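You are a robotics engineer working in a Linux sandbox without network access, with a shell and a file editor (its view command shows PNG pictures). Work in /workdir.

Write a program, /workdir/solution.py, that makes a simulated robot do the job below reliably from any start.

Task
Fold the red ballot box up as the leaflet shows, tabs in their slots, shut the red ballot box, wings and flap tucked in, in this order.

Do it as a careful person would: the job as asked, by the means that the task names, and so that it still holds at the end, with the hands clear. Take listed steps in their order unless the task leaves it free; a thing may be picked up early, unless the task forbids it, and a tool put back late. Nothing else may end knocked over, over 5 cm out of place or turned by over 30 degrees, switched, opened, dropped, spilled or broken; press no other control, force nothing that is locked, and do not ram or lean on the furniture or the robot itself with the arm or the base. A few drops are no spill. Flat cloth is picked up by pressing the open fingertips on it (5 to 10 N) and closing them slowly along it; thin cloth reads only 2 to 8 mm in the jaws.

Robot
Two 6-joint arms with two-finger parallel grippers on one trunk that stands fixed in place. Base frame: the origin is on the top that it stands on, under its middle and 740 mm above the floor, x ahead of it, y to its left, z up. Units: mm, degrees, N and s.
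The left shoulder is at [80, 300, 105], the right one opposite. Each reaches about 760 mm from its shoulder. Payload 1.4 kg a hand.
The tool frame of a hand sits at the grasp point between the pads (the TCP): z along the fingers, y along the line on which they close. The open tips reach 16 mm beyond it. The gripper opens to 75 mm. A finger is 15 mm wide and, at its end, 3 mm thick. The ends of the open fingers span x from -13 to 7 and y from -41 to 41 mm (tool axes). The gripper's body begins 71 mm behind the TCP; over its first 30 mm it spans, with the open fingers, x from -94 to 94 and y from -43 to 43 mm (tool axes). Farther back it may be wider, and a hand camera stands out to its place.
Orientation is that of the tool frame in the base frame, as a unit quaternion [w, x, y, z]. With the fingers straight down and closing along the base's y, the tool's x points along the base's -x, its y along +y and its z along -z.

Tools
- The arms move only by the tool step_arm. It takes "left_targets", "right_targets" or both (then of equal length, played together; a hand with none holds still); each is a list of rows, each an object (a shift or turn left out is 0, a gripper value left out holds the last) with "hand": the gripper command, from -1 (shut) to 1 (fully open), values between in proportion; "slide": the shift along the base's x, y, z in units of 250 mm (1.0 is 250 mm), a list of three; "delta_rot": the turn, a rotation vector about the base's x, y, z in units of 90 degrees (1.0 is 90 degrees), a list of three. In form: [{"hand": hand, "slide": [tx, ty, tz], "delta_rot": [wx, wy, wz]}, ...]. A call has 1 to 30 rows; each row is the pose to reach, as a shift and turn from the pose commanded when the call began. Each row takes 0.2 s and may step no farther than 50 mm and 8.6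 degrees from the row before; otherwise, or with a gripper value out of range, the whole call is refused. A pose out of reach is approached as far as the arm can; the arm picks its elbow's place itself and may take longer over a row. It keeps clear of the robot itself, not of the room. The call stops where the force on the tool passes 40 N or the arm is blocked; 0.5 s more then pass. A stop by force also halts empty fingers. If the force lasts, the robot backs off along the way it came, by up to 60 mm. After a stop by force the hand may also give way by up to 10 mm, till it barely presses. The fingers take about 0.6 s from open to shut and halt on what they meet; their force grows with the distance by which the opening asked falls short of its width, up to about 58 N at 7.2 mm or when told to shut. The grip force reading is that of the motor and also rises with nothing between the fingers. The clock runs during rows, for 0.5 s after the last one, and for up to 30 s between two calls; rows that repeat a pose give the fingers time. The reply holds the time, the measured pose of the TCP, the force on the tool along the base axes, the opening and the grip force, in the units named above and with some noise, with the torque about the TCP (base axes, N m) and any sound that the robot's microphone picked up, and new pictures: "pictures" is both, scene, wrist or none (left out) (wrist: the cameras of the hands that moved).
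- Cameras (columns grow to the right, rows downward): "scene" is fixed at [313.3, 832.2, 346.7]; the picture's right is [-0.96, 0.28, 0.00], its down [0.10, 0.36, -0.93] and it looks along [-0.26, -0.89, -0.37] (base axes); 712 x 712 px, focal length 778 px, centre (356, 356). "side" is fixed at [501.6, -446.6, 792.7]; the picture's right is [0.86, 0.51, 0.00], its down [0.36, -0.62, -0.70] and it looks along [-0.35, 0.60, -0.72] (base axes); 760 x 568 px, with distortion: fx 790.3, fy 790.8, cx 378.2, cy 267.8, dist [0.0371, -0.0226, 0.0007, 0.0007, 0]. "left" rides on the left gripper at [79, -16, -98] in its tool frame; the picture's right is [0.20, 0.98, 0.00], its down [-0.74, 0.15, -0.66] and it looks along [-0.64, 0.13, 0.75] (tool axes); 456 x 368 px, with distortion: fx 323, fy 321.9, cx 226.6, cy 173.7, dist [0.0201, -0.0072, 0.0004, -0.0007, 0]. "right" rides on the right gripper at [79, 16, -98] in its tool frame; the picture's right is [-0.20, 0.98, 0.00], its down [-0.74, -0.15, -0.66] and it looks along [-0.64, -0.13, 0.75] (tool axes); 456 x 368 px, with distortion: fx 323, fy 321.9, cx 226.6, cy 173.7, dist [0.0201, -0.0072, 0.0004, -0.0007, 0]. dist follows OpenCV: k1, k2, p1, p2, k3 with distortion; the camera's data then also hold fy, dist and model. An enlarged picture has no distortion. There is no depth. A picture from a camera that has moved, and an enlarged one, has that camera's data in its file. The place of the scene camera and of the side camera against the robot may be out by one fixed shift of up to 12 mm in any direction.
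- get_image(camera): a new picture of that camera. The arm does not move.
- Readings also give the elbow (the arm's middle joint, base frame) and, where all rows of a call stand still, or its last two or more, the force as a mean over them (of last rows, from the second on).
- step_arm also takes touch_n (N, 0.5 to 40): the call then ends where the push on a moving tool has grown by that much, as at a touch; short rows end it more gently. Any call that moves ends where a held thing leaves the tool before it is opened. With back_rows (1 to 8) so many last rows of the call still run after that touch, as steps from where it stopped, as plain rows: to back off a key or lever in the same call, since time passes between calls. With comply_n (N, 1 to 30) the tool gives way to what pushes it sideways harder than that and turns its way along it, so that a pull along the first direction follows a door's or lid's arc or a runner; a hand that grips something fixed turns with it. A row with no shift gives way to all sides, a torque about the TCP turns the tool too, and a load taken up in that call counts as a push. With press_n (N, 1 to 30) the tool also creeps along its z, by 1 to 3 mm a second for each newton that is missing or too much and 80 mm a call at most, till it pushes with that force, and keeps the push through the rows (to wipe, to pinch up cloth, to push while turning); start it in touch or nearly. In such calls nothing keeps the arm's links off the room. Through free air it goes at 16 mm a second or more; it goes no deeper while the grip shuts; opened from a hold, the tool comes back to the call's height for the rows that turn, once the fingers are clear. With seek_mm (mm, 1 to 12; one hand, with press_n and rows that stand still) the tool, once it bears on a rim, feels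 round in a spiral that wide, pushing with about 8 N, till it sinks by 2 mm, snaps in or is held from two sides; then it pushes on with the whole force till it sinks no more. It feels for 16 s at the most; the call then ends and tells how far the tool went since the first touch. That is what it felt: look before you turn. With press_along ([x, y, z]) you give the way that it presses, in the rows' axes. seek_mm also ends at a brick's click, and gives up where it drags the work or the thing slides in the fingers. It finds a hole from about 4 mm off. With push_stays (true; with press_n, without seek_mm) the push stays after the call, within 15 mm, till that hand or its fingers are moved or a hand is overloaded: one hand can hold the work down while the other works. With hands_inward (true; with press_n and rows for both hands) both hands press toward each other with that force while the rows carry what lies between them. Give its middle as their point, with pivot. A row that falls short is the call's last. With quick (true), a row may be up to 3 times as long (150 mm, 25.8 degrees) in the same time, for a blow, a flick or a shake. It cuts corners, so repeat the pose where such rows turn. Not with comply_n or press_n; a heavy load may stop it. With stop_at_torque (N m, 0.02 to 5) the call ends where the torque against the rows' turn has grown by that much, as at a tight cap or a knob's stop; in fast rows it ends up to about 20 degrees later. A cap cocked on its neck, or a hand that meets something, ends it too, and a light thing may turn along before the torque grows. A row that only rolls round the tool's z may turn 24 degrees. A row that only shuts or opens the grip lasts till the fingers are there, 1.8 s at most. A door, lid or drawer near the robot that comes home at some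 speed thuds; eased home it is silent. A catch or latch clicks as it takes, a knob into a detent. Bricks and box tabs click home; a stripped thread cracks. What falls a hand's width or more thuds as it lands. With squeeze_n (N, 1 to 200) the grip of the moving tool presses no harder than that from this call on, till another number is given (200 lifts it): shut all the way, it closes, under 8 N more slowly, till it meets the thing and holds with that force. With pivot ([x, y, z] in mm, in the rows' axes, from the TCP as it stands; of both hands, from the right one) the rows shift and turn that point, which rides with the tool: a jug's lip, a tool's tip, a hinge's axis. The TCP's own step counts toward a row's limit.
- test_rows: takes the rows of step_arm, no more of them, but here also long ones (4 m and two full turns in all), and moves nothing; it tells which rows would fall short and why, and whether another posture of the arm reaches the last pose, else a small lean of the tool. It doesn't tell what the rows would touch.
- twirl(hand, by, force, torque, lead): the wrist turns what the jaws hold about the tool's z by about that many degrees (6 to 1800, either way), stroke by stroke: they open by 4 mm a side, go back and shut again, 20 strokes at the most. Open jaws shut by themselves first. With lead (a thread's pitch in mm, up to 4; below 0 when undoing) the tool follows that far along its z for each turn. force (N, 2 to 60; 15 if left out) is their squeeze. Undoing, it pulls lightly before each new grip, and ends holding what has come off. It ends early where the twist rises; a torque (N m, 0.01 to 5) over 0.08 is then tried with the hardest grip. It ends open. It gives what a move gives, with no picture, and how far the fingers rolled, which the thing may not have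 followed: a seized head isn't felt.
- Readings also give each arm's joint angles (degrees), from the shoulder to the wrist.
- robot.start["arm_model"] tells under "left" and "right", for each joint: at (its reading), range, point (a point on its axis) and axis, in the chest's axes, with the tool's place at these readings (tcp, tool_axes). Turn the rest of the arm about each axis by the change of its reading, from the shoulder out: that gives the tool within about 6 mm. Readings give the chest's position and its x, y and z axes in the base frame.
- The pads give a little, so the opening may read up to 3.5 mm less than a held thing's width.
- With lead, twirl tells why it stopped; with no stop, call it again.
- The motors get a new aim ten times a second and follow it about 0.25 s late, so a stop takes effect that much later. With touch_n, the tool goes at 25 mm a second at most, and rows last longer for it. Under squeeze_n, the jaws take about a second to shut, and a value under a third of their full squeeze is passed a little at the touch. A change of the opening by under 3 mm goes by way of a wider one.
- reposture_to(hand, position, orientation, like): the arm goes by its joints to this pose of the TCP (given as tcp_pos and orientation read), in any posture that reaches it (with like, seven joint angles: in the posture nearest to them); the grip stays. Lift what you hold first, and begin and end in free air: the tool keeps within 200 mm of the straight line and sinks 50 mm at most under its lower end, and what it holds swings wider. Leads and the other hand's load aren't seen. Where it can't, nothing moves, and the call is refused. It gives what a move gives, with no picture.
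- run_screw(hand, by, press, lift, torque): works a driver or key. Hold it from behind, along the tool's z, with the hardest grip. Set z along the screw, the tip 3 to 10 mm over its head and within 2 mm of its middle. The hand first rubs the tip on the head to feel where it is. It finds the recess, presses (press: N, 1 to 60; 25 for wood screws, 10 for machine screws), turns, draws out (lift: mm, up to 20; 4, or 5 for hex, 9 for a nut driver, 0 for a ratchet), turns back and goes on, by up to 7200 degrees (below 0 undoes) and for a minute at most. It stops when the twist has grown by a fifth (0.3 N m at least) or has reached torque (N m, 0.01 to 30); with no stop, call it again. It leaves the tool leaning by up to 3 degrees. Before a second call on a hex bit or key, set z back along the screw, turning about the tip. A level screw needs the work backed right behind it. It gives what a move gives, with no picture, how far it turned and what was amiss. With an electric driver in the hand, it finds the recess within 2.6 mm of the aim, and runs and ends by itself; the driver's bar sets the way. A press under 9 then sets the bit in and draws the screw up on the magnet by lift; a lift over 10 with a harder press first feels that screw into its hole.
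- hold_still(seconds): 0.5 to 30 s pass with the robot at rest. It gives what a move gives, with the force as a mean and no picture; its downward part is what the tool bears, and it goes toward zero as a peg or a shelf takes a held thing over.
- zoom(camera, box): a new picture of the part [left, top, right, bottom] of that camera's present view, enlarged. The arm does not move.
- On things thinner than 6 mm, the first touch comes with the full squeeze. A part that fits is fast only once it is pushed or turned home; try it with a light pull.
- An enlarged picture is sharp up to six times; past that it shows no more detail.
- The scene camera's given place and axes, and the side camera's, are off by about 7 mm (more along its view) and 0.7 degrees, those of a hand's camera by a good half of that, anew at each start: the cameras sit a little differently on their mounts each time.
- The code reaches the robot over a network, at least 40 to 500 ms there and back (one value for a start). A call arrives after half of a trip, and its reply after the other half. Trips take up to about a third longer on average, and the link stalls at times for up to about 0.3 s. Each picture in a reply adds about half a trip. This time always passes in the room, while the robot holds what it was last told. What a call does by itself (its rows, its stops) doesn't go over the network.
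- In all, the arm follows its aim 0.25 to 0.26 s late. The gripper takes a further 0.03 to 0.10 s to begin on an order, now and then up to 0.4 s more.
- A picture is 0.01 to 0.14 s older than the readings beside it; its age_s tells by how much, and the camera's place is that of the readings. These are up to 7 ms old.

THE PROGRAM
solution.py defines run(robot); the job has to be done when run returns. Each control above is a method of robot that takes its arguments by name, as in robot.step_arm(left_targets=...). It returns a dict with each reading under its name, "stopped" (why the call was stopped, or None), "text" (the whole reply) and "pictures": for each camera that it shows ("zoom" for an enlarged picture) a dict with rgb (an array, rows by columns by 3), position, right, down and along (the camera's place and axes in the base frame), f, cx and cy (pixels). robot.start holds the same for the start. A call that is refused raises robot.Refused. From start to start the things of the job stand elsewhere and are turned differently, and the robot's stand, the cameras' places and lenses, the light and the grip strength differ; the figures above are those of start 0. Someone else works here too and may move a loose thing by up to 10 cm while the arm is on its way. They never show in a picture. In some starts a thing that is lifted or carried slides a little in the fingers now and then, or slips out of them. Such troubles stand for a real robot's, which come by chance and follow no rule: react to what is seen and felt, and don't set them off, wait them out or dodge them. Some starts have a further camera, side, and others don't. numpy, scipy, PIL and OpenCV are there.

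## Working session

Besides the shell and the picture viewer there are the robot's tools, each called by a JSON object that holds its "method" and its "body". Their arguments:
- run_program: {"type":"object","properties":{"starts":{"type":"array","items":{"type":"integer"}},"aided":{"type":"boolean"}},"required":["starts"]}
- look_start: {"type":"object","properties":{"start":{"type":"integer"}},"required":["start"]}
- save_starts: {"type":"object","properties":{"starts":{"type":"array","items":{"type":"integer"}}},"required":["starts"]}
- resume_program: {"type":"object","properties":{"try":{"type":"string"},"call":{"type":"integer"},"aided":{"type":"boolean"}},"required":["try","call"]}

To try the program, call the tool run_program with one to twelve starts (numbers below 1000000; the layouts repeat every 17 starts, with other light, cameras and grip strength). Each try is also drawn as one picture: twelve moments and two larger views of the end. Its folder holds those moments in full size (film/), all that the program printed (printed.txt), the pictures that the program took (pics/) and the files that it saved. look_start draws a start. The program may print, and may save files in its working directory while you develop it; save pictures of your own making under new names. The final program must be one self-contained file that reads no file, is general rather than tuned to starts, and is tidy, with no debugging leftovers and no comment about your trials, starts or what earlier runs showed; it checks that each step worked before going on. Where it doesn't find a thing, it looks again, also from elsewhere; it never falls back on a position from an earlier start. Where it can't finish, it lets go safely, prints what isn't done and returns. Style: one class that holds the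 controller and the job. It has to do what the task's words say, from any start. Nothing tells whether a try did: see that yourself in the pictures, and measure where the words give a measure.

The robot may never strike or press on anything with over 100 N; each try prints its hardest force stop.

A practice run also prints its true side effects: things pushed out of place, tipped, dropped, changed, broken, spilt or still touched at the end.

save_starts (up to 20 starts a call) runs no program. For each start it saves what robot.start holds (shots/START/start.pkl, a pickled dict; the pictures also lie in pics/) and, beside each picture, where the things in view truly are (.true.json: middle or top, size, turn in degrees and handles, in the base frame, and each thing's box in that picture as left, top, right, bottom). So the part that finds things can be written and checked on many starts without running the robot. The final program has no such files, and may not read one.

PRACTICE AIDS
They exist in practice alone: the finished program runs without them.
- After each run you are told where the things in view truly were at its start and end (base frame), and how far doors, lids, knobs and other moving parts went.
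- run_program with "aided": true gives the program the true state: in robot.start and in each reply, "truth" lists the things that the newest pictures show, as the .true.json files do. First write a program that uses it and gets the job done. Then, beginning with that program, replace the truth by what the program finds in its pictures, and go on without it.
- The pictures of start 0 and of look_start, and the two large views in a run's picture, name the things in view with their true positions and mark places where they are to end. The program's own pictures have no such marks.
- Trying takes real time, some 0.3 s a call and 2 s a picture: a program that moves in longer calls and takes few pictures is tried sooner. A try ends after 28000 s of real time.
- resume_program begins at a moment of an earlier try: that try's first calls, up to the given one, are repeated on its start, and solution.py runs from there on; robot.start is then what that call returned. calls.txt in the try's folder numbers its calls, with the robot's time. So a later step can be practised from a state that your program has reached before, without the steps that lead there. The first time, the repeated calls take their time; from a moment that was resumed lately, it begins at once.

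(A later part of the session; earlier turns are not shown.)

```bash
cd /workdir; cat dev/a_geo.py dev/b_vis.py
```

```text
import re
from itertools import product
from types import SimpleNamespace

import cv2
import numpy as np
from scipy.spatial import ConvexHull
from scipy.spatial.distance import cdist
from scipy.spatial.transform import Rotation

# ---------------------------------------------------------------- rotations

def turn(x=0.0, y=0.0, z=0.0):
    """Rotation matrix of a rotation vector in degrees."""
    size = (x * x + y * y + z * z) ** 0.5
    if size < 1e-9:
        return np.eye(3)
    k = np.array([[0, -z, y], [z, 0, -x], [-y, x, 0]]) / size
    return np.eye(3) + np.sin(np.radians(size)) * k + (1 - np.cos(np.radians(size))) * k @ k


def turn_of(matrix):
    return Rotation.from_matrix(matrix).as_rotvec(degrees=True)


def unit(v):
    v = np.asarray(v, float)
    return v / np.linalg.norm(v)


def axes(z, x):
    """Axes with the given z, and x as near to the given one as can be."""
    z = unit(z)
    x = unit(x - z * (z @ x))
    return np.column_stack([x, np.cross(z, x), z])


def sind(a):
    return np.sin(np.radians(a))


def cosd(a):
    return np.cos(np.radians(a))

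# ---------------------------------------------------------------- the arms
# A tool pose is (place of the middle of the fingertips, axes).

HANDS = ("left", "right")
SIGN = {"left": 1, "right": -1}
OTHER = {"left": "right", "right": "left"}
SHOULDER = {h: np.array([60.0, 300.0 * SIGN[h], 105.0]) for h in HANDS}
LOW = np.array([-148, -88, 2, -88, 2, -118.0])
HIGH = np.array([173, 118, 175, 88, 178, 118.0])
DOWN = np.diag([-1.0, 1.0, -1.0])
TIP = 16.0                                                  # fingertips beyond the TCP
GIVE = np.degrees(1 / np.array([80, 80, 80, 10, 10, 10.0]))  # servo, degrees per N m
FLEX = np.array([0.09, 0.09, 0.08, 0.9, 1.3, 0.9])           # behind the motors, degrees per N m


def chain(hand, q):
    """Tool pose, a point on each joint's axis, and those axes."""
    s = SIGN[hand]
    r = turn(z=-s * q[0])
    p1 = SHOULDER[hand] + 20 * r[:, 0]
    side = r[:, 1]
    p2 = p1 + r @ turn(y=q[1]) @ [0, 0, 264]
    p3 = p2 + r @ turn(y=q[1] + q[2] - 90) @ [245, 0, 60]
    r = r @ turn(y=q[1] + q[2] + q[3] - 180)
    p4, ahead = p3 - 73.9 * r[:, 2], r[:, 0]
    r = r @ turn(x=s * (q[4] - 90)) @ turn(z=s * q[5])
    return ((p4 + r @ [-44, 0, -166.4 - TIP], r @ DOWN), np.array([SHOULDER[hand], p1, p2, p3, p4, p4]),
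            np.array([[0, 0, -s], side, side, side, s * ahead, s * r[:, 2]]))


def joints_for(hand, pose):
    """Joint angles for a tool pose; out of reach, those of the stretched arm."""
    s, (p, r) = SIGN[hand], pose
    wrist = p - (166.4 + TIP) * r[:, 2] - 44 * r[:, 0] - SHOULDER[hand]
    azimuth = np.degrees(np.arctan2(wrist[1], wrist[0]))
    m = turn(z=-azimuth) @ r @ DOWN
    pitch, yaw, roll = np.degrees([np.arctan2(m[0, 2], m[2, 2]), -np.arcsin(np.clip(m[1, 2], -1, 1)),
                                   np.arctan2(m[1, 0], m[1, 1])])
    out, up = np.hypot(*wrist[:2]) - 20 + 73.9 * sind(pitch), wrist[2] + 73.9 * cosd(pitch)
    fore = np.hypot(245, 60)
    bend = np.arccos(np.clip((out ** 2 + up ** 2 - 264 ** 2 - fore ** 2) / (2 * 264 * fore), -1, 1))
    shoulder = np.degrees(np.arctan2(out, up) - np.arctan2(fore * np.sin(bend), 264 + fore * np.cos(bend)))
    elbow = np.degrees(bend + np.arctan2(60, 245))
    return np.array([-s * azimuth, shoulder, elbow, (pitch - shoulder - elbow) % 360 - 180, 90 + s * yaw, s * roll])


def joint_room(q):
    return min((q - LOW).min(), (HIGH - q).min(), q[2] - 20)


def torques(hand, q, force, at=(0, 0, 0)):
    """Joint torques (N m) of a force at a point of the tool."""
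    (p, r), points, lines = chain(hand, q)
    return (np.cross(p + r @ at - points, force) * lines).sum(1) / 1000


def sag(hand, q):
    """How far the arm's own weight bends each joint."""
    (p, r), pts, lines = chain(hand, q)
    where = np.array([(pts[1] + pts[2]) / 2, (pts[2] + pts[3]) / 2,
                      (pts[3] + pts[4]) / 2 + 30 * SIGN[hand] * lines[4], pts[4] + 20 * r[:, 2],
                      p + r @ [-40, 0, -116]])
    weight = 9.81 * np.array([1.47, 0.98, 0.47, 0.4, 0.55])
    load = np.zeros(6)
    for j in range(1, 6):
        lever = weight[j - 1:] @ (where[j - 1:] - pts[j])
        load[j] = (lever[0] * lines[j, 1] - lever[1] * lines[j, 0]) / 1000
    return FLEX * load


def true_pose(hand, q, error, bent=None):
    """Where the tool is at motor angles q; error: stand shift, stand turn, joint offsets."""
    p, r = chain(hand, q + error[6:12] + (sag(hand, q) if bent is None else bent))[0]
    stand = turn(*error[3:6])
    return SHOULDER[hand] + error[:3] + stand @ (p - SHOULDER[hand]), stand @ r


def motor_angles(hand, pose, error):
    """The inverse of true_pose."""
    stand = turn(*error[3:6]).T
    q = joints_for(hand, (SHOULDER[hand] + stand @ (pose[0] - SHOULDER[hand] - error[:3]), stand @ pose[1]))
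    return q - error[6:12] - sag(hand, q - error[6:12])


def block(xs, ys, zs):
    return np.array([[x, y, z] for x in xs for y in ys for z in zs], float)


# One finger, from its tip back: (z, how far it reaches toward -x, thickness).
FINGER = [(0, -6, 2), (-20, -23, 5.5), (-50, -50, 17), (-68, -88, 26), (-87, -92, 26)]
FINGER_BLOCKS = [np.vstack([block((x, 7), (0, t), (z,)) for z, x, t in pair]) for pair in zip(FINGER, FINGER[1:])]
PALM = block((-94, 12), (-48, 48), (-87, -117))
FINGER_HULLS = [ConvexHull(b).equations for b in FINGER_BLOCKS]
PALM_HULL = ConvexHull(PALM).equations
MAST = [((0, 0, 5), (0, 0, 35), 52), ((0, 0, 50), (0, 0, 85), 38), ((0, 0, 80), (-170, 0, 650), 22)]


def arm_rods(hand, q, error):
    """The arm behind the palm as rods (end, end, radius)."""
    (p, r), pts, lines = chain(hand, q + error[6:12])
    side, ahead, y = lines[1], SIGN[hand] * lines[4], -16 * SIGN[hand]
    knee = pts[2] + turn(*(side * -63)) @ unit(pts[3] - pts[2]) * 60
    rods = [(pts[0] - [0, 0, 100], pts[0], 42), (pts[1] - 15 * side, pts[1] + 15 * side, 46), (pts[1], pts[2], 42),
            (pts[2] - 20 * side, pts[2] + 20 * side, 50), (pts[2], knee, 50), (knee, pts[3], 38),
            (pts[3] - 12 * side, pts[3] + 12 * side, 42), (pts[3], pts[4], 38), (pts[4], pts[4] + 75 * ahead, 40),
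            (p + r @ [-44, 0, -125], pts[4], 32), (p + r @ [-20, 0, -141], p + r @ [80, y, -124], 7),
            (p + r @ [85, y, -121], p + r @ [87, y, -123], 19)]
    stand = turn(*error[3:6])
    return [(*(SHOULDER[hand] + error[:3] + stand @ (e - SHOULDER[hand]) for e in (a, b)), size) for a, b, size in rods]


def balls_of(rods):
    """Rods as rows of (x, y, z, radius)."""
    return np.array([[*(np.array(a) + t * np.subtract(b, a)), size] for a, b, size in rods
                     for t in np.linspace(0, 1, 2 + int(np.linalg.norm(np.subtract(b, a)) / max(size, 15)))])


FINGER_SKIN = np.array([[x, y, -z] for z in (0, 7, 14, 21, 30, 40, 50, 59, 68, 78)
                        for reach, thick in [[np.interp(z, [-f[0] for f in FINGER], [f[k] for f in FINGER]) for k in (1, 2)]]
                        for x in np.linspace(reach, 6.5, 2 + int(-reach / 14)) for y in (0, thick)])
BLADE_SKIN = np.array([[x, y, -z] for z in range(0, 69, 2)
                       for reach, thick in [[np.interp(z, [-f[0] for f in FINGER], [f[k] for f in FINGER]) for k in (1, 2)]]
                       for x in (reach, 6.5) for y in (-thick, thick)])
PALM_SKIN = block(np.linspace(-94, 12, 7), np.linspace(-48, 48, 7), (-87, -117))
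MAST_BALLS = balls_of(MAST)


def hand_skin(pose, opening):
    """Points on fingers and palm as rows of (x, y, z, 0)."""
    finger = FINGER_SKIN + [0, opening / 2, 0]
    points = np.vstack([finger, finger * [1, -1, 1], PALM_SKIN]) @ pose[1].T + pose[0]
    return np.column_stack([points, np.zeros(len(points))])


def gap(a, b):
    """Least distance between two sets of balls."""
    return (cdist(a[:, :3], b[:, :3]) - a[:, 3:] - b[:, 3]).min()


def arm_shape(hand, q, opening, error):
    """Balls that cover an arm: its root, its middle, and its hand."""
    rods = arm_rods(hand, q, error)
    return (balls_of(rods[:3]), balls_of(rods[3:9]),
            np.vstack([hand_skin(true_pose(hand, q, error, 0), opening), balls_of(rods[9:])]))


SWEEP = np.array([6, 6, 5.5, 4.5, 3.5, 1.8])  # about how far the hand goes, mm per degree of each joint


def free_way(start, goal, is_free):
    """Joint angles to pass on a free way from start to goal (two growing trees, then short cuts), or None."""
    random = np.random.default_rng(0)

    def reach(a, b, most=np.inf):
        """How far it is free from a toward b."""
        count = int(np.linalg.norm((b - a) * SWEEP) / 11) + 1
        for k in range(count):
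            if k >= most or not is_free(a + (b - a) * (k + 1) / count):
                return a + (b - a) * k / count
        return b

    def grow(tree, target, most):
        branch = min(tree, key=lambda way: np.linalg.norm((way[-1] - target) * SWEEP))
        end = reach(branch[-1], target, most)
        if not np.array_equal(end, branch[-1]):
            branch = branch + [end]
            tree.append(branch)
        return branch

    trees, way = [[[start]], [[goal]]], [start, goal] if reach(start, goal) is goal else None
    for k in range(0 if way else 600):
        near = start + (goal - start) * random.uniform() + random.normal(size=6) * (140 + k / 2) / SWEEP
        one = grow(trees[k % 2], np.clip(near, LOW + 4, HIGH - 4), 10)
        two = grow(trees[1 - k % 2], one[-1], np.inf)
        if np.array_equal(one[-1], two[-1]):
            way = two + one[-2::-1] if k % 2 else one + two[-2::-1]
            break
    if way is None:
        return None
    short, k = [], 0
    while k < len(way) - 1:
        k = next(j for j in range(len(way) - 1, k, -1) if j == k + 1 or reach(way[k], way[j]) is way[j])
        short.append(way[k])
    return short


def tool_turns(leans):
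    """Tool axes that lean from straight down by these angles, to all sides and with any roll."""
    return [turn(lean * cosd(side), lean * sind(side)) @ turn(z=roll) @ DOWN
            for lean in leans for side in range(0, 360, 30 if lean else 360) for roll in range(0, 360, 45)]


def blade_turns(inward, leans, slants=(0, 20, -20, 40, -40)):
    """Tool axes whose flat side faces a direction, leaning back from it and slanting across it."""
    across = np.cross(inward, (0, 0, 1))
    return [axes(cosd(slant) * (sind(lean) * np.array(inward) - [0, 0, cosd(lean)]) + sind(slant) * across, side * across)
            for lean in leans for slant in slants for side in (1, -1)]


def rod_distance(a0, a1, b0, b1):
    """Distance between segments; the arguments broadcast."""
    u, v, w = a1 - a0, b1 - b0, a0 - b0
    uu, vv, uv, uw, vw = ((m * n).sum(-1) for m, n in ((u, u), (v, v), (u, v), (u, w), (v, w)))
    s = np.clip((uv * vw - vv * uw) / (uu * vv - uv * uv + 1e-9), 0, 1)
    t = np.clip((uv * s + vw) / (vv + 1e-9), 0, 1)
    s = np.clip((uv * t - uw) / (uu + 1e-9), 0, 1)
    return np.linalg.norm(w + s[..., None] * u - t[..., None] * v, axis=-1)

# ---------------------------------------------------------------- the box
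# Box axes: x along the floor, y toward the lid, z up. Panels are given as they lie in the flat blank:
# (parent, point on the crease, direction of the crease, outline).

def both_halves(half):
    return half + [(-x, y) for x, y in half[::-1]]


def make_panels():
    ear = [(95, 59.7), (143, 59.7), (146.5, 63), (146.5, 101.5), (122, 115), (95, 117)]
    wing = [(87, 122), (96, 123), (106, 127.5), (116, 136), (126, 148), (134, 159), (141, 170), (141, 203), (87, 222)]
    flap = [(82.7, 228.7), (82.7, 266), (81.2, 273.7), (76.8, 280.1), (70.4, 284.5), (62.7, 286)]
    panels = {"floor": (None, (0, 0), (1, 0), both_halves([(98.1, -56.5), (98.1, 56.5)])),
              "front": ("floor", (0, -56.5), (-1, 0), both_halves([(95, -119.3), (95, -56.5)])),
              "back": ("floor", (0, 56.5), (1, 0), both_halves([(95, 56.5), (95, 119.6)])),
              "lid": ("back", (0, 119.6), (1, 0), both_halves([(87.5, 119.6), (87.5, 228.7)])),
              "flap": ("lid", (0, 228.7), (1, 0), both_halves(flap))}
    for s, end in ((1, "+"), (-1, "-")):
        for name, parent, crease, outline in (
                ("front ear", "front", 95, [(x, -y) for x, y in ear]), ("back ear", "back", 95, ear),
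                ("outer", "floor", 98.1, [(98.1, -57.8), (161.2, -57.8), (161.2, 57.8), (98.1, 57.8)]),
                ("top", "outer" + end, 161.2, [(161.2, -53.7), (168, -53.7), (168, 53.7), (161.2, 53.7)]),
                ("inner", "top" + end, 168, [(168, -53.7), (228.3, -51), (228.3, 51), (168, 53.7)]),
                ("wing", "lid", 87, wing)):
            panels[name + end] = (parent, (s * crease, 0), (0, -s), [(s * x, y) for x, y in outline])
    return panels


PANELS = make_panels()
NAMES = list(PANELS)
INDEX = {name: i for i, name in enumerate(NAMES)}
HOLES = {"floor": [[(a * 88.8, b * 18), (a * 93.6, b * 18), (a * 93.6, b * 41.5), (a * 88.8, b * 41.5)]
                   for a in (1, -1) for b in (1, -1)],
         "lid": [both_halves([(45, 154.5), (45, 162.5)])],
         "front": [[(10 * cosd(a), 10 * sind(a) - 119.3) for a in range(0, 181, 30)]]}
MOMENT = {"front": 210, "back": 210, "lid": 220, "flap": 200, "outer": 130, "top": 120, "inner": 120, "wing": 110,
          "front ear": 62, "back ear": 62}  # N mm at which a crease yields
MARK = {1: "+", -1: "-"}  # the ends of the box
HALF = 1.5  # half the card's thickness


def sprung(angle):
    """Where a crease comes to rest after a fold to this angle."""
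    return 0.6 * angle - 4


def anticlockwise(outline):
    p = np.array(outline, float)
    q = np.roll(p, -1, 0)
    return p if (p[:, 0] * q[:, 1] - p[:, 1] * q[:, 0]).sum() > 0 else p[::-1]


def half_planes(outline):
    p = anticlockwise(outline)
    e = np.roll(p, -1, 0) - p
    n = np.column_stack([e[:, 1], -e[:, 0]]) / np.linalg.norm(e, axis=1)[:, None]
    return n.T, (n * p).sum(1)


BORDERS = [half_planes(PANELS[name][3]) for name in NAMES]
HOLE_BORDERS = [[half_planes(hole) for hole in HOLES.get(name, [])] for name in NAMES]


def on_panel(i, xy):
    normals, offsets = BORDERS[i]
    inside = (xy @ normals < offsets).all(1)
    for normals, offsets in HOLE_BORDERS[i]:
        inside &= ~(xy @ normals < offsets).all(1)
    return inside


def rim_samples(step):
    """Rows of (panel, x, y, direction x, direction y) along all edges."""
    rows = []
    for i, name in enumerate(NAMES):
        for ring in [anticlockwise(PANELS[name][3])] + [anticlockwise(h)[::-1] for h in HOLES.get(name, [])]:
            for a, b in zip(ring, np.roll(ring, -1, 0)):
                t, count = unit(b - a), max(1, round(np.linalg.norm(b - a) / step))
                for p in a + np.outer((np.arange(count) + 0.5) / count, b - a):
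                    at_tab = abs(p[0]) > 228 and 17 < abs(p[1]) < 43
                    if not at_tab and on_panel(i, (p + [-t[1] / 2, t[0] / 2])[None])[0]:
                        rows.append([i, *p, *t])
    return np.array(rows)


RIM = rim_samples(4)
# The state of the box: x, y, z, yaw, tilt about its x and y, then the angle of every crease.
STATE = {name: i for i, name in enumerate(["x", "y", "z", "yaw", "tilt x", "tilt y"] + NAMES[1:])}


def panel_frames(state):
    """For each panel the turn and shift that take the flat blank to the base frame."""
    r, p = np.empty((len(NAMES), 3, 3)), np.empty((len(NAMES), 3))
    r[0], p[0] = turn(z=state[3]) @ turn(state[4], state[5]), state[:3] + [0, 0, HALF]
    for i, name in enumerate(NAMES[1:], 1):
        parent, (x, y), (dx, dy), _ = PANELS[name]
        j, fold = INDEX[parent], turn(dx * state[5 + i], dy * state[5 + i])
        r[i], p[i] = r[j] @ fold, p[j] + r[j] @ ([x, y, 0] - fold @ [x, y, 0])
    return r, p


def first_hit(frames, origin, rays):
    """How far along each ray the card is met; infinite where it is not."""
    nearest = np.full(len(rays), np.inf)
    for i, (r, p) in enumerate(zip(*frames)):
        o, d = (origin - p) @ r, rays @ r
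        t = (np.sign(o[2]) * HALF - o[2]) / np.where(abs(d[:, 2]) < 1e-9, 1e-9, d[:, 2])
        met = (t > 0) & (t < nearest) & on_panel(i, o[:2] + t[:, None] * d[:, :2])
        nearest[met] = t[met]
    return nearest


def card_distance(frames, points, names=NAMES):
    """Distance of each point from the named panels."""
    nearest = np.full(len(points), np.inf)
    for i in map(INDEX.get, names):
        flat = (points - frames[1][i]) @ frames[0][i]
        beside = (flat[:, :2] @ BORDERS[i][0] - BORDERS[i][1]).max(1)
        nearest = np.minimum(nearest, np.hypot(beside.clip(0), (abs(flat[:, 2]) - HALF).clip(0)))
    return nearest

# ---------------------------------------------------------------- pictures
# A camera pose is (place, axes with the columns right, down, along).

RED = 0.2  # share of red above which a pixel is card


def make_view(picture, camera):
    image = cv2.GaussianBlur(picture["rgb"].astype(np.float32), (0, 0), 0.7)
    excess = image[..., 0] - (image[..., 1] + image[..., 2]) / 2
    u, _, v = np.linalg.svd(np.array([picture["right"], picture["down"], picture["along"]], float).T)
    return SimpleNamespace(
        camera=camera, rgb=picture["rgb"], excess=excess, red=excess / (image.sum(2) + 12),
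        given=(np.array(picture["position"], float), u @ v), size=np.array(excess.shape[::-1]),
        focal=np.array([picture["f"], picture.get("fy", picture["f"])]),
        centre=np.array([picture["cx"], picture["cy"]]) - 0.5, lens=picture.get("dist"), rods=[], hands=[])


def project(view, pose, points):
    local = (points - pose[0]) @ pose[1]
    x, y = (np.clip(local[..., k] / np.maximum(local[..., 2], 1e-3), -1.6, 1.6) for k in (0, 1))
    if view.lens is not None:
        k1, k2, p1, p2 = view.lens[:4]
        rr = x * x + y * y
        grow = 1 + k1 * rr + k2 * rr * rr
        x, y = (x * grow + 2 * p1 * x * y + p2 * (rr + 2 * x * x), y * grow + p1 * (rr + 2 * y * y) + 2 * p2 * x * y)
    return np.stack([x, y], -1) * view.focal + view.centre


def sample(image, pixels):
    return cv2.remap(image, pixels[..., 0].astype(np.float32), pixels[..., 1].astype(np.float32),
                     cv2.INTER_LINEAR, borderMode=cv2.BORDER_REPLICATE)


def in_picture(view, pixels, margin=3):
    return ((pixels > margin) & (pixels < view.size - 1 - margin)).all(-1)


def behind_robot(view, origin, points):
    """Which points the robot hides from a camera at origin."""
    hidden = np.zeros(len(points), bool)
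    for a, b, size in view.rods:
        hidden |= rod_distance(origin, points, np.asarray(a, float), np.asarray(b, float)) < size
    for (p, r), opening, margin in view.hands:
        o, d = (origin - p) @ r, (points - origin) @ r
        parts = [(PALM_HULL, o, d)] + [(hull, o * [1, s, 1] - [0, opening / 2, 0], d * [1, s, 1])
                                       for hull in FINGER_HULLS for s in (1, -1)]
        for hull, start, rays in parts:
            slope = rays @ hull[:, :3].T
            t = -(hull[:, :3] @ start + hull[:, 3] - margin) / np.where(abs(slope) < 1e-9, 1e-9, slope)
            hidden |= np.where(slope < 0, t, 0).max(1).clip(0) < np.where(slope >= 0, t, 1).min(1).clip(None, 1)
    return hidden


def silhouette(view, pose, frames, rim=RIM):
    """Visible samples of the card's outline: panel, flat point, pixel, outward normal."""
    r, p = frames
    panel, origin = rim[:, 0].astype(int), pose[0]
    facing = np.sign(((origin - p) * r[:, :, 2]).sum(1))[panel]
    flat = np.column_stack([rim[:, 1:3], HALF * facing])
    points = np.einsum("nij,nj->ni", r[panel], flat) + p[panel]
    pixels, rays = project(view, pose, points), points - origin
    far = np.linalg.norm(rays, axis=1)
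    keep = in_picture(view, pixels) & (rays @ pose[1][:, 2] > 20) & (abs((rays * r[panel, :, 2]).sum(1)) > 0.06 * far)
    rim, panel, facing, flat, points, pixels, rays, far = (
        a[keep] for a in (rim, panel, facing, flat, points, pixels, rays, far))
    outward = np.cross(rays, np.einsum("nij,nj->ni", r[panel, :, :2], rim[:, 3:5])) * facing[:, None]
    outward /= np.linalg.norm(outward, axis=1)[:, None] + 1e-9
    normals = project(view, pose, points + outward) - pixels
    normals /= np.linalg.norm(normals, axis=1)[:, None] + 1e-9
    keep = np.isinf(first_hit(frames, origin, rays + outward * (2.5 * np.maximum(1, far / view.focal[0]))[:, None]))
    keep[keep] = first_hit(frames, origin, (rays - 0.3 * outward)[keep]) > 1 - 6 / far[keep]
    keep[keep] = ~behind_robot(view, origin, points[keep])
    return panel[keep], flat[keep], pixels[keep], normals[keep]


def match_edges(view, pose, frames, reach):
    """Pairs the outline with steps from red to not red within reach pixels."""
    panel, flat, pixels, normals = silhouette(view, pose, frames)
    found, offset = np.zeros(len(panel), bool), np.zeros(len(panel))
    if len(panel):
        t = np.arange(-reach - 3, reach + 3.01, 0.5)
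        line = pixels[:, None] + normals[:, None] * t[None, :, None]
        excess, red, seen, t = sample(view.excess, line), sample(view.red, line), in_picture(view, line, 0), t[6:-6]
        step = excess[:, 4:-8] - excess[:, 8:-4]
        crossing = (red[:, :-12] > RED) & (red[:, 12:] < RED) & seen[:, :-12] & seen[:, 12:]
        score = np.where(crossing, step * np.exp(-0.5 * (t / reach) ** 2), 0)
        row, best = np.arange(len(panel)), score.argmax(1).clip(1, len(t) - 2)
        a, b, c = (step[row, best + k] for k in (-1, 0, 1))
        offset = t[best] + np.clip(0.25 * (a - c) / np.minimum(a - 2 * b + c, -1e-6), -0.5, 0.5)
        found = score[row, best] > 4
    return SimpleNamespace(panel=panel[found], flat=flat[found], normals=normals[found], sought=panel,
                           pixels=(pixels + normals * offset[:, None])[found])


def edge_errors(view, pose, frames, match):
    points = np.einsum("nij,nj->ni", frames[0][match.panel], match.flat) + frames[1][match.panel]
    return ((project(view, pose, points) - match.pixels) * match.normals).sum(1)


def fit_edges(views, model, x, prior, spread, reaches, extra=None, before=None):
    """Robust least squares of x; model(x) gives (camera pose, panel frames) for each view."""
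    x, free = np.array(x, float), np.flatnonzero(spread > 0)
    for reach in reaches:
        if before:
            before(x)
        matches = [match_edges(v, *m, reach) for v, m in zip(views, model(x))]

        def errors(y):
            return np.concatenate([edge_errors(v, *m, e) for v, m, e in zip(views, model(y), matches)]
                                  + [extra(y) if extra else []])

        base, count = errors(x), sum(len(m.panel) for m in matches)
        slope = np.column_stack([(errors(x + 0.02 * np.eye(len(x))[k]) - base) / 0.02 for k in free])
        change = np.zeros(len(free))
        for _ in range(6):
            weight = 0.4 / (1 + ((base + slope @ change) / max(1.0, reach / 3)) ** 2) ** 2
            weight[count:] = 1
            info = slope.T @ (slope * weight[:, None]) + np.diag(spread[free] ** -2.0)
            change = -np.linalg.solve(info, slope.T @ (weight * base) + (x - prior)[free] / spread[free] ** 2)
        x[free] += change
    doubt = np.zeros(len(x))
    doubt[free] = np.sqrt(np.diag(np.linalg.inv(info)))
    left = np.split((base + slope @ change)[:count], np.cumsum([len(m.panel) for m in matches])[:-1])
    return SimpleNamespace(x=x, doubt=doubt, matches=matches, agree=[abs(e) < 2 for e in left],
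                           share=[(abs(e) < 2).sum() / max(1, len(m.sought)) for e, m in zip(left, matches)])


def picture_shift(view, pose, frames, span):
    """The shift in the picture that lays the outline best on the rim of the red."""
    _, _, pixels, normals = silhouette(view, pose, frames)
    if not len(pixels):
        return np.zeros(2)
    card = cv2.GaussianBlur((view.red > RED).astype(np.float32), (0, 0), 3)
    steps = np.arange(-span, span + 1, 3)
    shifts = np.stack(np.meshgrid(steps, steps), -1).reshape(-1, 1, 2)
    score = (sample(card, pixels - 5 * normals + shifts) - sample(card, pixels + 5 * normals + shifts)).mean(1)
    return shifts[score.argmax(), 0]


def search_blank(views, poses, cell=4.0):
    """Place and yaw of the flat blank on the table, and how well it fits there."""
    xs, ys = np.arange(-500, 900, cell), np.arange(-800, 800, cell)
    points = np.stack([*np.meshgrid(xs, ys), np.full((len(ys), len(xs)), 2 * HALF)], -1)
    votes = np.zeros(points.shape[:2], np.float32)
    for view, pose in zip(views, poses):
        pixels = project(view, pose, points)
        red, seen = sample(view.red, pixels) > RED, in_picture(view, pixels) & ((points - pose[0]) @ pose[1][:, 2] > 50)
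        seen[seen & ~red] = ~behind_robot(view, pose[0], points[seen & ~red])
        votes += seen * np.where(red, 1, -1)
    votes, half, best = votes.clip(-1, 1), int(330 / cell), (-np.inf, None)
    for yaw in range(0, 360, 3):
        shape = np.zeros((2 * half + 1,) * 2, np.float32)
        for _, _, _, outline in PANELS.values():
            cv2.fillConvexPoly(shape, np.int32(16 * (np.array(outline) @ turn(z=yaw)[:2, :2].T / cell + half)), 1,
                               shift=4)
        score = cv2.matchTemplate(votes, (2 * shape - cv2.dilate(shape, np.ones((9, 9)))) / shape.sum(), cv2.TM_CCORR)
        row, column = np.unravel_index(score.argmax(), score.shape)
        if score.max() > best[0]:
            best = (float(score.max()), (xs[column + half], ys[row + half], yaw))
    return best


def finger_apex(view, guess, up):
    """Pixel of a dark fingertip in front of the red card, near a guess; None if it is not clear."""
    steps = np.arange(-26, 26, 0.25)
    across = np.array([-up[1], up[0]])
    patch = sample(view.excess, guess - steps[:, None, None] * up + steps[None, :, None] * across)
    dark = (patch < 0.5 * np.percentile(patch, 70)).astype(np.uint8)
    _, labels = cv2.connectedComponents(dark)
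    if not 0.03 < dark.mean() < 0.45 or not labels[-1].any():
        return None
    rows, columns = np.nonzero(labels == np.bincount(labels[-1][labels[-1] > 0]).argmax())
    end = columns[rows < rows.min() + 14]
    if rows.min() == 0 or np.ptp(end) > 70:
        return None
    return guess - steps[rows.min()] * up + (steps[0] + 0.25 * end.mean()) * across
```

```bash
cd /workdir; cat dev/c_ctl.py
```

```text
class Unfinished(Exception):
    """A step of the job could not be done."""


class BallotBoxJob:
    """Controller and job: calibrates on the blank, then folds the box step by step."""

    ARM_SPREAD = np.array([9, 9, 4, 0.6, 1.2, 0.3, 1.2, 1.2, 1.2, 2.5, 2, 4, 4, 4, 4, 0.6, 0.6, 0.6])
    CAMERA_SPREAD = np.array([8, 8, 8, 0.7, 0.7, 0.7])

    def __init__(self, robot):
        self.robot = robot
        self.reading = robot.start
        self.box = np.zeros(len(STATE))
        self.clicks = 0
        self.edge = np.inf                               # x of the table's far edge
        self.error = {h: np.zeros(18) for h in HANDS}    # stand, joint offsets, camera mount
        self.mount, self.eye, self.fixed = {}, {}, {}
        self.holder = self.handle = None                 # the hand that grips the front wall, and its pose there
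        self.unsure = set()
        self.sent = {h: self.read_pose(h) for h in HANDS}
        self.grip = {h: 75.0 for h in HANDS}
        self.home = {h: np.array([0, 15, 82, 78, 90, 0.0]) for h in HANDS}
        self.load = {h: (np.zeros(3), np.zeros(3)) for h in HANDS}    # force, and where on the tool
        for name, picture in robot.start["pictures"].items():
            view = make_view(picture, name)
            if name in HANDS:
                p, r = chain(name, np.delete(robot.start["arm_model"][name]["at"], 2))[0]
                self.mount[name], self.eye[name] = ((view.given[0] - p) @ r, r.T @ view.given[1]), view
            else:
                self.fixed[name], self.error[name] = view, np.zeros(6)

    # ------------------------------------------------------------ readings

    def call(self, control, **arguments):
        reply = getattr(self.robot, control)(**arguments)
        if "left_tcp_pos" in reply:
            self.reading = reply
        self.clicks += "".join(re.findall("heard: .*", reply["text"])).count("click")
        return reply

    def read_pose(self, hand):
        r = Rotation.from_quat(np.roll(self.reading[hand + "_orientation"], -1)).as_matrix()
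        return self.reading[hand + "_tcp_pos"] + TIP * r[:, 2], r

    def joints(self, hand):
        return joints_for(hand, self.read_pose(hand))

    def pose(self, hand):
        """Where the tool truly is, bent by what it pushes with."""
        q = self.joints(hand)
        return true_pose(hand, q, self.error[hand], sag(hand, q) - FLEX * torques(hand, q, *self.load[hand]))

    def opening(self, hand):
        return self.reading[hand + "_gripper_width"]

    def force(self, hand):
        """The force on the tool along the box's axes."""
        return np.array(self.reading.get(hand + "_mean force", self.reading[hand + "_contact_force"])) @ self.box_axes()

    def box_axes(self):
        return turn(z=self.box[3])

    def to_base(self, point):
        return self.box_axes() @ point + [self.box[0], self.box[1], 0]

    def to_box(self, point):
        return (point - np.array([self.box[0], self.box[1], 0])) @ self.box_axes()

    def tip(self, hand):
        return self.to_box(self.pose(hand)[0])

    def state(self, angles=()):
        state = self.box.copy()
        for name, value in dict(angles).items():
            state[STATE[name]] = value
        return state

    def spot(self, panel, point, angles=()):
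        """Place and axes of a point of the flat blank, in the box's axes, with some creases at other angles."""
        state = np.r_[np.zeros(6), self.state(angles)[6:]]
        r, p = (part[INDEX[panel]] for part in panel_frames(state))
        return r @ point + p, r

    def angle(self, name):
        return self.box[STATE[name]]

    # ------------------------------------------------------------ motion

    def aim(self, place, r, push=(0, 0, 0), grip=None, at=(0, 0, 0), angles=(), box=None, touch=()):
        """A waypoint in the box's axes: the place for the tool's point `at`, tool axes and the force to push with.

        The box may by then have other crease angles, or stand elsewhere (x, y, z, yaw)."""
        state = self.state(angles)
        state[:4] = state[:4] if box is None else box
        b = turn(z=state[3])
        return SimpleNamespace(pose=(b @ (place - r @ at) + [*state[:2], 0], b @ r), load=(b @ push, np.array(at)),
                               grip=grip, state=state, touch=touch)

    def moved(self, aim, by, push=0.0, grip=None):
        """An aim shifted along the box's axes, with a share of its push."""
        return SimpleNamespace(pose=(aim.pose[0] + turn(z=aim.state[3]) @ by, aim.pose[1]), state=aim.state,
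                               touch=aim.touch, load=(push * aim.load[0], aim.load[1]), grip=aim.grip if grip is None else grip)

    def command(self, hand, aim):
        """The motor angles to ask for, so that the soft arm gets to an aim."""
        q = motor_angles(hand, aim.pose, self.error[hand])
        return q + (GIVE + FLEX) * torques(hand, q, *aim.load)

    def move(self, step=25.0, hold=0, **ways):
        """Takes one or both hands through their waypoints, in step with each other."""
        ways = {h: w if isinstance(w, list) else [w] for h, w in ways.items()}
        self.drive({h: [(self.command(h, a), a.grip) for a in w] for h, w in ways.items()}, step, hold)
        for hand, way in ways.items():
            self.load[hand] = way[-1].load

    def drive(self, ways, step=25.0, hold=0):
        """Plays lists of (motor angles, opening), straight in joint space between them."""
        rows, now = {h: [] for h in ways}, {h: joints_for(h, self.sent[h]) for h in ways}
        for k in range(max(map(len, ways.values()))):
            goals = {h: (np.clip(w[min(k, len(w) - 1)][0], LOW + 1, HIGH - 1), w[min(k, len(w) - 1)][1])
                     for h, w in ways.items()}
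            count = 1
            for hand, (q, _) in goals.items():
                poses = [chain(hand, now[hand] + (q - now[hand]) * t)[0] for t in np.linspace(0, 1, 5)]
                for (p0, r0), (p1, r1) in zip(poses, poses[1:]):
                    count = max(count, int(4 * max(np.linalg.norm(p1 - p0) / step,
                                                   np.linalg.norm(turn_of(r1 @ r0.T)) / 7.5) + 0.999))
            for hand, (q, grip) in goals.items():
                self.grip[hand] = self.grip[hand] if grip is None else grip
                rows[hand] += [(now[hand] + (q - now[hand]) * (i + 1) / count, self.grip[hand]) for i in range(count)]
                now[hand] = q
        rows = {h: r + r[-1:] * hold for h, r in rows.items()}
        for first in range(0, max(map(len, rows.values())), 30):
            targets = {}
            for hand, all_rows in rows.items():
                (p0, r0), part = self.sent[hand], [(chain(hand, q)[0], grip) for q, grip in all_rows[first:first + 30]]
                targets[hand + "_targets"] = [
                    {"slide": ((p - TIP * r[:, 2] - p0 + TIP * r0[:, 2]) / 250).tolist(),
                     "delta_rot": (turn_of(r @ r0.T) / 90).tolist(), "hand": float(np.clip(grip / 37.5 - 1, -1, 1))}
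                    for (p, r), grip in part]
                self.sent[hand] = part[-1][0]
            reply = self.call("step_arm", **targets)
            if reply["stopped"] or "out of reach" in reply["text"]:
                rest = {h: [(joints_for(h, self.sent[h]), None)] for h in HANDS}
                self.sent, self.unsure = {h: self.read_pose(h) for h in HANDS}, set(HANDS)
                slid = re.search(r"row (\d+) \((\w+) hand\): the held thing left", reply["text"])
                if slid and slid[2] != self.holder:
                    return self.drive({**rest, **{h: r[first + int(slid[1]) - 1:] for h, r in rows.items()}}, step)
                raise Unfinished(reply["stopped"] or "a pose was out of reach")

    def shape(self, hand):
        return np.vstack(arm_shape(hand, self.joints(hand), self.opening(hand), self.error[hand]))

    def rooms(self, hand, q, opening, frames, other, touch=None):
        """How far an arm keeps from its own root, the mast, the other arm, the table and the card.

        At work the fingers need less room, and none from the panels that they are to touch."""
        root, middle, tool = arm_shape(hand, q, opening, self.error[hand])
        outer = np.vstack([middle, tool])
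        size, slack = outer[:, 3], np.zeros(len(outer))
        if touch is not None:
            slack[len(middle):][:2 * len(FINGER_SKIN)] = np.tile(np.minimum(2.2 + FINGER_SKIN[:, 2] / 36, 1), 2)
        table = np.where(outer[:, 0] > self.edge, np.hypot(outer[:, 0] - self.edge, outer[:, 2].clip(0)), outer[:, 2])
        card = np.minimum(card_distance(frames, outer[:, :3], [n for n in NAMES if n not in (touch or ())]) + 8 * slack,
                          card_distance(frames, outer[:, :3], touch or ()) + 35 * slack)
        return np.array([gap(tool, root), gap(outer, MAST_BALLS), gap(np.vstack([root, outer]), other),
                         (table + 35 * slack - size).min(), (card - size).min()])

    def sweep(self, hand, way):
        """Balls that cover an arm along a way."""
        return np.vstack([np.vstack(arm_shape(hand, motor_angles(hand, a.pose, self.error[hand]), a.grip or 0,
                                              self.error[hand])) for a in way[::-2]])

    def room(self, hand, way, other, floor=-np.inf):
        """The least room along a way; the count ends once it is under the floor."""
        least = np.inf
        for aim in way[-1:] + way[:-1]:
            q, asked = motor_angles(hand, aim.pose, self.error[hand]), self.command(hand, aim)
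            least = min(least, 3 * joint_room(q), 3 * joint_room(asked) + 6)
            if least > floor:
                root, _, tool = arm_shape(hand, asked, aim.grip or 0, self.error[hand])
                least = min(least, gap(tool, root) + 3,
                            *self.rooms(hand, q, aim.grip or 0, panel_frames(aim.state), other, aim.touch))
            if least <= floor:
                break
        return least

    def roomiest(self, hand, ways, other=None, enough=25):
        """The first of some ways that has room enough, or else the one with the most room."""
        other, best, most = self.shape(OTHER[hand]) if other is None else other, None, 3
        for way in ways:
            room = self.room(hand, way, other, most)
            if room > most:
                best, most = way, room
            if most >= enough:
                break
        if best is None:
            raise Unfinished(f"the {hand} hand has no room to work")
        return best

    def follow(self, hand, way, within=2.0, tries=4, offset=np.zeros(3), free=(1, 1, 1)):
        """Goes through aims and corrects, along the free axes, for what the soft arm lacks; gives the last correction."""
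        way = way if isinstance(way, list) else [way]
        for k, aim in enumerate(way + way[-1:] * tries):
            self.move(hold=1, **{hand: self.moved(aim, offset, 1)})
            lack = (aim.pose[0] - self.pose(hand)[0]) @ turn(z=aim.state[3]) * free
            self.trace(hand, aim, lack, offset)
            if k >= len(way) - 1 and np.linalg.norm(lack) < within:
                break
            offset = np.clip(offset + 0.8 * np.clip(lack, -12, 12), -25, 25)
        return offset

    def travel(self, hand, goal, grip=None, margin=20, hold=0):
        """Takes a hand through free air to an aim or to motor angles."""
        if isinstance(goal, SimpleNamespace):
            goal, grip = motor_angles(hand, goal.pose, self.error[hand]), goal.grip
        start, grip = joints_for(hand, self.sent[hand]), self.grip[hand] if grip is None else grip
        goal, frames, other = np.clip(goal, LOW + 1, HIGH - 1), panel_frames(self.box), self.shape(OTHER[hand])
        opening = min(grip, self.grip[hand])
        ends = [(q, self.rooms(hand, q, opening, frames, other)) for q in (start, goal)]

        def is_free(q):
            need = np.min([room - 3 + 0.15 * np.linalg.norm((q - end) * SWEEP) for end, room in ends], 0)
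            return (self.rooms(hand, q, opening, frames, other) > np.minimum(need, margin)).all()

        way = free_way(start, goal, is_free)
        if way is None:
            raise Unfinished(f"there is no free way for the {hand} hand")
        self.load[hand] = np.zeros((2, 3))
        way = [start] * (2 if opening < self.grip[hand] - 10 else 0) + [q for q in way for _ in range(2)]
        self.drive({hand: [(q, opening) for q in way[:-1]] + [(goal, grip)] * (3 if grip > opening else 1)}, 45, hold)
        if hand in self.unsure:
            self.take_over(hand, self.sent[hand])

    def take_over(self, hand, pose):
        """Sets the commanded pose, which the robot does not tell, to a known one near the hand."""
        p, r = self.sent[hand] = pose
        self.call("reposture_to", hand=hand, position=(p - TIP * r[:, 2]).tolist(),
                  orientation=np.roll(Rotation.from_matrix(r).as_quat(), 1).tolist())
        self.unsure.discard(hand)

    # ------------------------------------------------------------ looking

    def camera_pose(self, view, error=None):
        error = self.error[view.camera] if error is None else error
        if view.camera not in HANDS:
            return view.given[0] + error[:3], view.given[1] @ turn(*error[3:])
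        p, r = true_pose(view.camera, view.joints[view.camera], error, view.bent)
        place, look = self.mount[view.camera]
        return p + r @ (place + error[12:15]), r @ look @ turn(*error[15:])

    def note_robot(self, view):
        """Stores with a view how the robot stood."""
        view.joints = {h: self.joints(h) for h in HANDS}
        view.openings = {h: self.opening(h) for h in HANDS}
        if view.camera in HANDS:
            hand, (place, look) = view.camera, self.mount[view.camera]
            r = view.given[1] @ look.T
            q = view.joints[hand] = joints_for(hand, (view.given[0] - r @ place, r))
            view.bent = sag(hand, q) - FLEX * torques(hand, q, *self.load[hand])
        self.mask_robot(view, self.error)
        return view

    def mask_robot(self, view, errors):
        view.rods, view.hands = list(MAST), []
        for hand, q in view.joints.items():
            own, margin = hand == view.camera, 7 if errors[hand].any() else 18
            view.hands.append((true_pose(hand, q, errors[hand], view.bent if own else None), view.openings[hand],
                               5 if own else margin))
            view.rods += [(a, b, size + margin - 3) for a, b, size in arm_rods(hand, q, errors[hand])[:9 if own else 12]]

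    def picture(self, camera):
        """A new view; a fixed camera is zoomed in on the box."""
        if camera in HANDS:
            return self.note_robot(make_view(self.call("get_image", camera=camera)["pictures"][camera], camera))
        whole, (r, p) = self.fixed[camera], panel_frames(self.box)
        panel = RIM[:, 0].astype(int)
        pixels = project(whole, self.camera_pose(whole), np.einsum("nij,nj->ni", r[panel, :, :2], RIM[:, 1:3]) + p[panel])
        middle = (pixels.min(0) + pixels.max(0)) / 2
        half = whole.size * np.clip((np.ptp(pixels, axis=0) / whole.size).max() * 0.65, 0.1, 0.5)
        middle = np.clip(middle, half, whole.size - half)
        box = [int(v) for v in (*(middle - half), *(middle + half))]
        return self.note_robot(make_view(self.call("zoom", camera=camera, box=box)["pictures"]["zoom"], camera))

    def spread(self, shift=0.0, yaw=0.0, tilt=0.0, **creases):
        spread = np.zeros(len(STATE))
        spread[:6] = shift, shift, tilt, yaw, tilt, tilt
        for name, value in creases.items():
            spread[STATE[name]] = value
        return spread

    def fit_box(self, views, spread, reaches=(14, 9, 5, 3, 3), start=None):
        """Fits the box's state to views; each hand camera may be off by a little."""
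        poses, n = [self.camera_pose(v) for v in views], len(STATE)
        slack = [[0.25] * 2 if v.camera in HANDS else [0, 0] for v in views]

        def model(x):
            frames = panel_frames(x[:n])
            return [((p, r @ turn(*x[n + 2 * k:n + 2 * k + 2])), frames) for k, (p, r) in enumerate(poses)]

        none = np.zeros(2 * len(views))
        fit = fit_edges(views, model, np.r_[self.box if start is None else start, none], np.r_[self.box, none],
                        np.r_[spread, np.ravel(slack)], reaches)
        fit.x = fit.x[:n]
        return fit

    # ------------------------------------------------------------ calibration

    def find_blank(self):
        views = [self.note_robot(make_view(self.call("get_image", camera=c)["pictures"][c], c)) for c in self.fixed]
        score, (x, y, yaw) = search_blank(views, [self.camera_pose(v) for v in views])
        self.box[:] = 0
        self.box[[0, 1, 3]] = x, y, yaw
        return score

    def survey_aims(self, hand):
        """Varied postures from which the hand's camera sees much of the blank."""
        s, frames, random = SIGN[hand], panel_frames(self.box), np.random.default_rng(0)
        view = self.eye[hand]
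        place, look = self.mount[hand]
        options = []
        for _ in range(1500):
            tip = self.to_base([random.uniform(-130, 130), random.uniform(-120, 100), random.uniform(50, 150)])
            r = (turn(z=np.degrees(np.arctan2(tip[1] - 300 * s, tip[0] - 60))) @ turn(y=random.uniform(-45, 15))
                 @ turn(x=random.uniform(-45, 45)) @ turn(z=random.uniform(-100, 100)) @ DOWN)
            q = joints_for(hand, (tip, r))
            if joint_room(q) < 10 or s * tip[1] < -70 or not self.is_roomy(hand, q):
                continue
            view.rods, view.hands = MAST, [((tip, r), 0, 5)]
            pixels = silhouette(view, (tip + r @ place, r @ look), frames, RIM[::3])[2]
            if len(pixels) > 30:
                options.append((np.sqrt(len(pixels)) * np.linalg.det(np.cov(pixels.T)) ** 0.25, q))
            if len(options) >= 90:
                break
        options = [q for _, q in sorted(options, key=lambda o: -o[0])[:45]]
        chosen = options[:1]
        while len(chosen) < min(8, len(options)):
            chosen.append(max(options, key=lambda q: min(np.linalg.norm((q - c) * [2, 2, 2, 1.5, 1.5, 0.6])
                                                         for c in chosen)))
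        return chosen[:1] + sorted(chosen[1:], key=lambda q: q[5])

    def is_roomy(self, hand, q):
        """Whether the uncalibrated hand stays over the blank, well above it and away from the robot."""
        root, middle, tool = arm_shape(hand, q, 0, self.error[hand])
        depth = self.to_box(tool[:, :3])[:, 1]
        return ((tool[:, 2] - tool[:, 3]).min() > 40 and gap(tool, root) > 25 and depth.max() < 230
                and depth.min() > -260 and gap(np.vstack([middle, tool]), MAST_BALLS) > 40)

    def calibrate(self):
        """Finds the errors of arms and cameras, and the blank's place, from pictures of the flat blank."""
        views = [self.picture(c) for c in self.fixed]
        self.adjust(views, [], (14, 9, 5, 3))
        apexes = []
        for hand in HANDS:
            for k, q in enumerate(self.survey_aims(hand)):
                self.travel(hand, q, 0, 30, hold=2)
                views.append(self.picture(hand))
                self.add_view(views, k == 0)
            apexes += self.see_fingertips(hand, views)
            self.travel(hand, self.home[hand], 0)
        return self.adjust(views, apexes, (5, 3, 3))

    def add_view(self, views, first):
        """Brings the newest hand view into the calibration of its arm."""
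        view, frames = views[-1], panel_frames(self.box)
        hand, pose = view.camera, self.camera_pose(view)
        du, dv = np.degrees(picture_shift(view, pose, frames, 54 if first else 36) / view.focal)

        def moved(x):
            return pose[0] + x[:3], pose[1] @ turn(*x[3:])

        def follow(x):
            p, r = moved(x)
            tool = r @ (self.mount[hand][1] @ turn(*self.error[hand][15:])).T
            k = HANDS.index(hand)
            view.hands[k] = ((p - tool @ (self.mount[hand][0] + self.error[hand][12:15]), tool), *view.hands[k][1:])

        fit = fit_edges([view], lambda x: [(moved(x), frames)], [0, 0, 0, dv, -du, 0], np.zeros(6),
                        np.array([10, 10, 10, 4, 4, 4.0]), (16, 12, 8, 5, 3, 3), before=follow)
        if fit.share[0] < 0.6:
            views.pop()
            return
        view.match = match_edges(view, moved(fit.x), frames, 2)
        own = [v for v in views if v.camera == hand]

        def errors(x):
            return np.concatenate([edge_errors(v, self.camera_pose(v, x), frames, v.match) / 3 for v in own]
                                  + [x / self.ARM_SPREAD])

        x = self.error[hand].copy()
        for _ in range(3):
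            base = errors(x)
            x -= np.linalg.lstsq(np.column_stack([(errors(x + d) - base) / 0.02 for d in 0.02 * np.eye(18)]), base,
                                 rcond=None)[0]
        self.error[hand] = x

    def see_fingertips(self, hand, views):
        """Pixels of the fingertips, open and shut, seen against the plain floor of the blank."""
        end = np.sign(self.to_box(SHOULDER[hand])[0])
        options = [axes((0, 0.45 * y, -1), (0, y, 0)) for y in (1, -1)]
        options = [self.aim((10 * end, 0, 40), r) for r in options]
        aim = max(options, key=lambda a: joint_room(self.command(hand, a)))
        found = []
        for grip, sides in ((75, (1, -1)), (0, (0,))):
            aim.grip = grip
            self.travel(hand, aim, hold=5)
            view = self.picture(hand)
            views.append(view)
            p, r = self.pose(hand)
            for side in sides:
                point = np.array([5.7, side * (self.opening(hand) / 2 + 1.1), -0.5])
                guess, behind = project(view, self.camera_pose(view), p + np.array([point, point - [0, 0, 8]]) @ r.T)
                apex = finger_apex(view, guess, unit(guess - behind))
                if apex is not None:
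                    found.append((view, point, apex))
        return found

    def adjust(self, views, apexes, reaches):
        """One fit of the blank's place and all errors to all views."""
        names = sorted({v.camera for v in views})
        spreads = [self.ARM_SPREAD if c in HANDS else self.CAMERA_SPREAD for c in names]
        cuts = np.cumsum([3] + [len(s) for s in spreads])

        def errors_of(x):
            return {**self.error, **dict(zip(names, np.split(x, cuts)[1:]))}

        def model(x):
            state, errors = np.zeros(len(STATE)), errors_of(x)
            state[[0, 1, 3]] = x[:3]
            frames = panel_frames(state)
            return [(self.camera_pose(v, errors[v.camera]), frames) for v in views]

        def apex_errors(x):
            out = [np.zeros(0)]
            for view, point, pixel in apexes:
                error, (place, look) = errors_of(x)[view.camera], self.mount[view.camera]
                out.append((project(view, (place + error[12:15], look @ turn(*error[15:])), point) - pixel) / 0.5)
            return np.concatenate(out)

        def mask(x):
            for view in views:
                self.mask_robot(view, errors_of(x))

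        x = np.concatenate([self.box[[0, 1, 3]]] + [self.error[c] for c in names])
        fit = fit_edges(views, model, x, np.r_[x[:3], np.zeros(len(x) - 3)], np.concatenate([[50, 50, 20]] + spreads),
                        reaches, apex_errors, mask)
        self.box[[0, 1, 3]], self.error = fit.x[:3], errors_of(fit.x)
        fit.apex = apex_errors(fit.x)
        return fit
```

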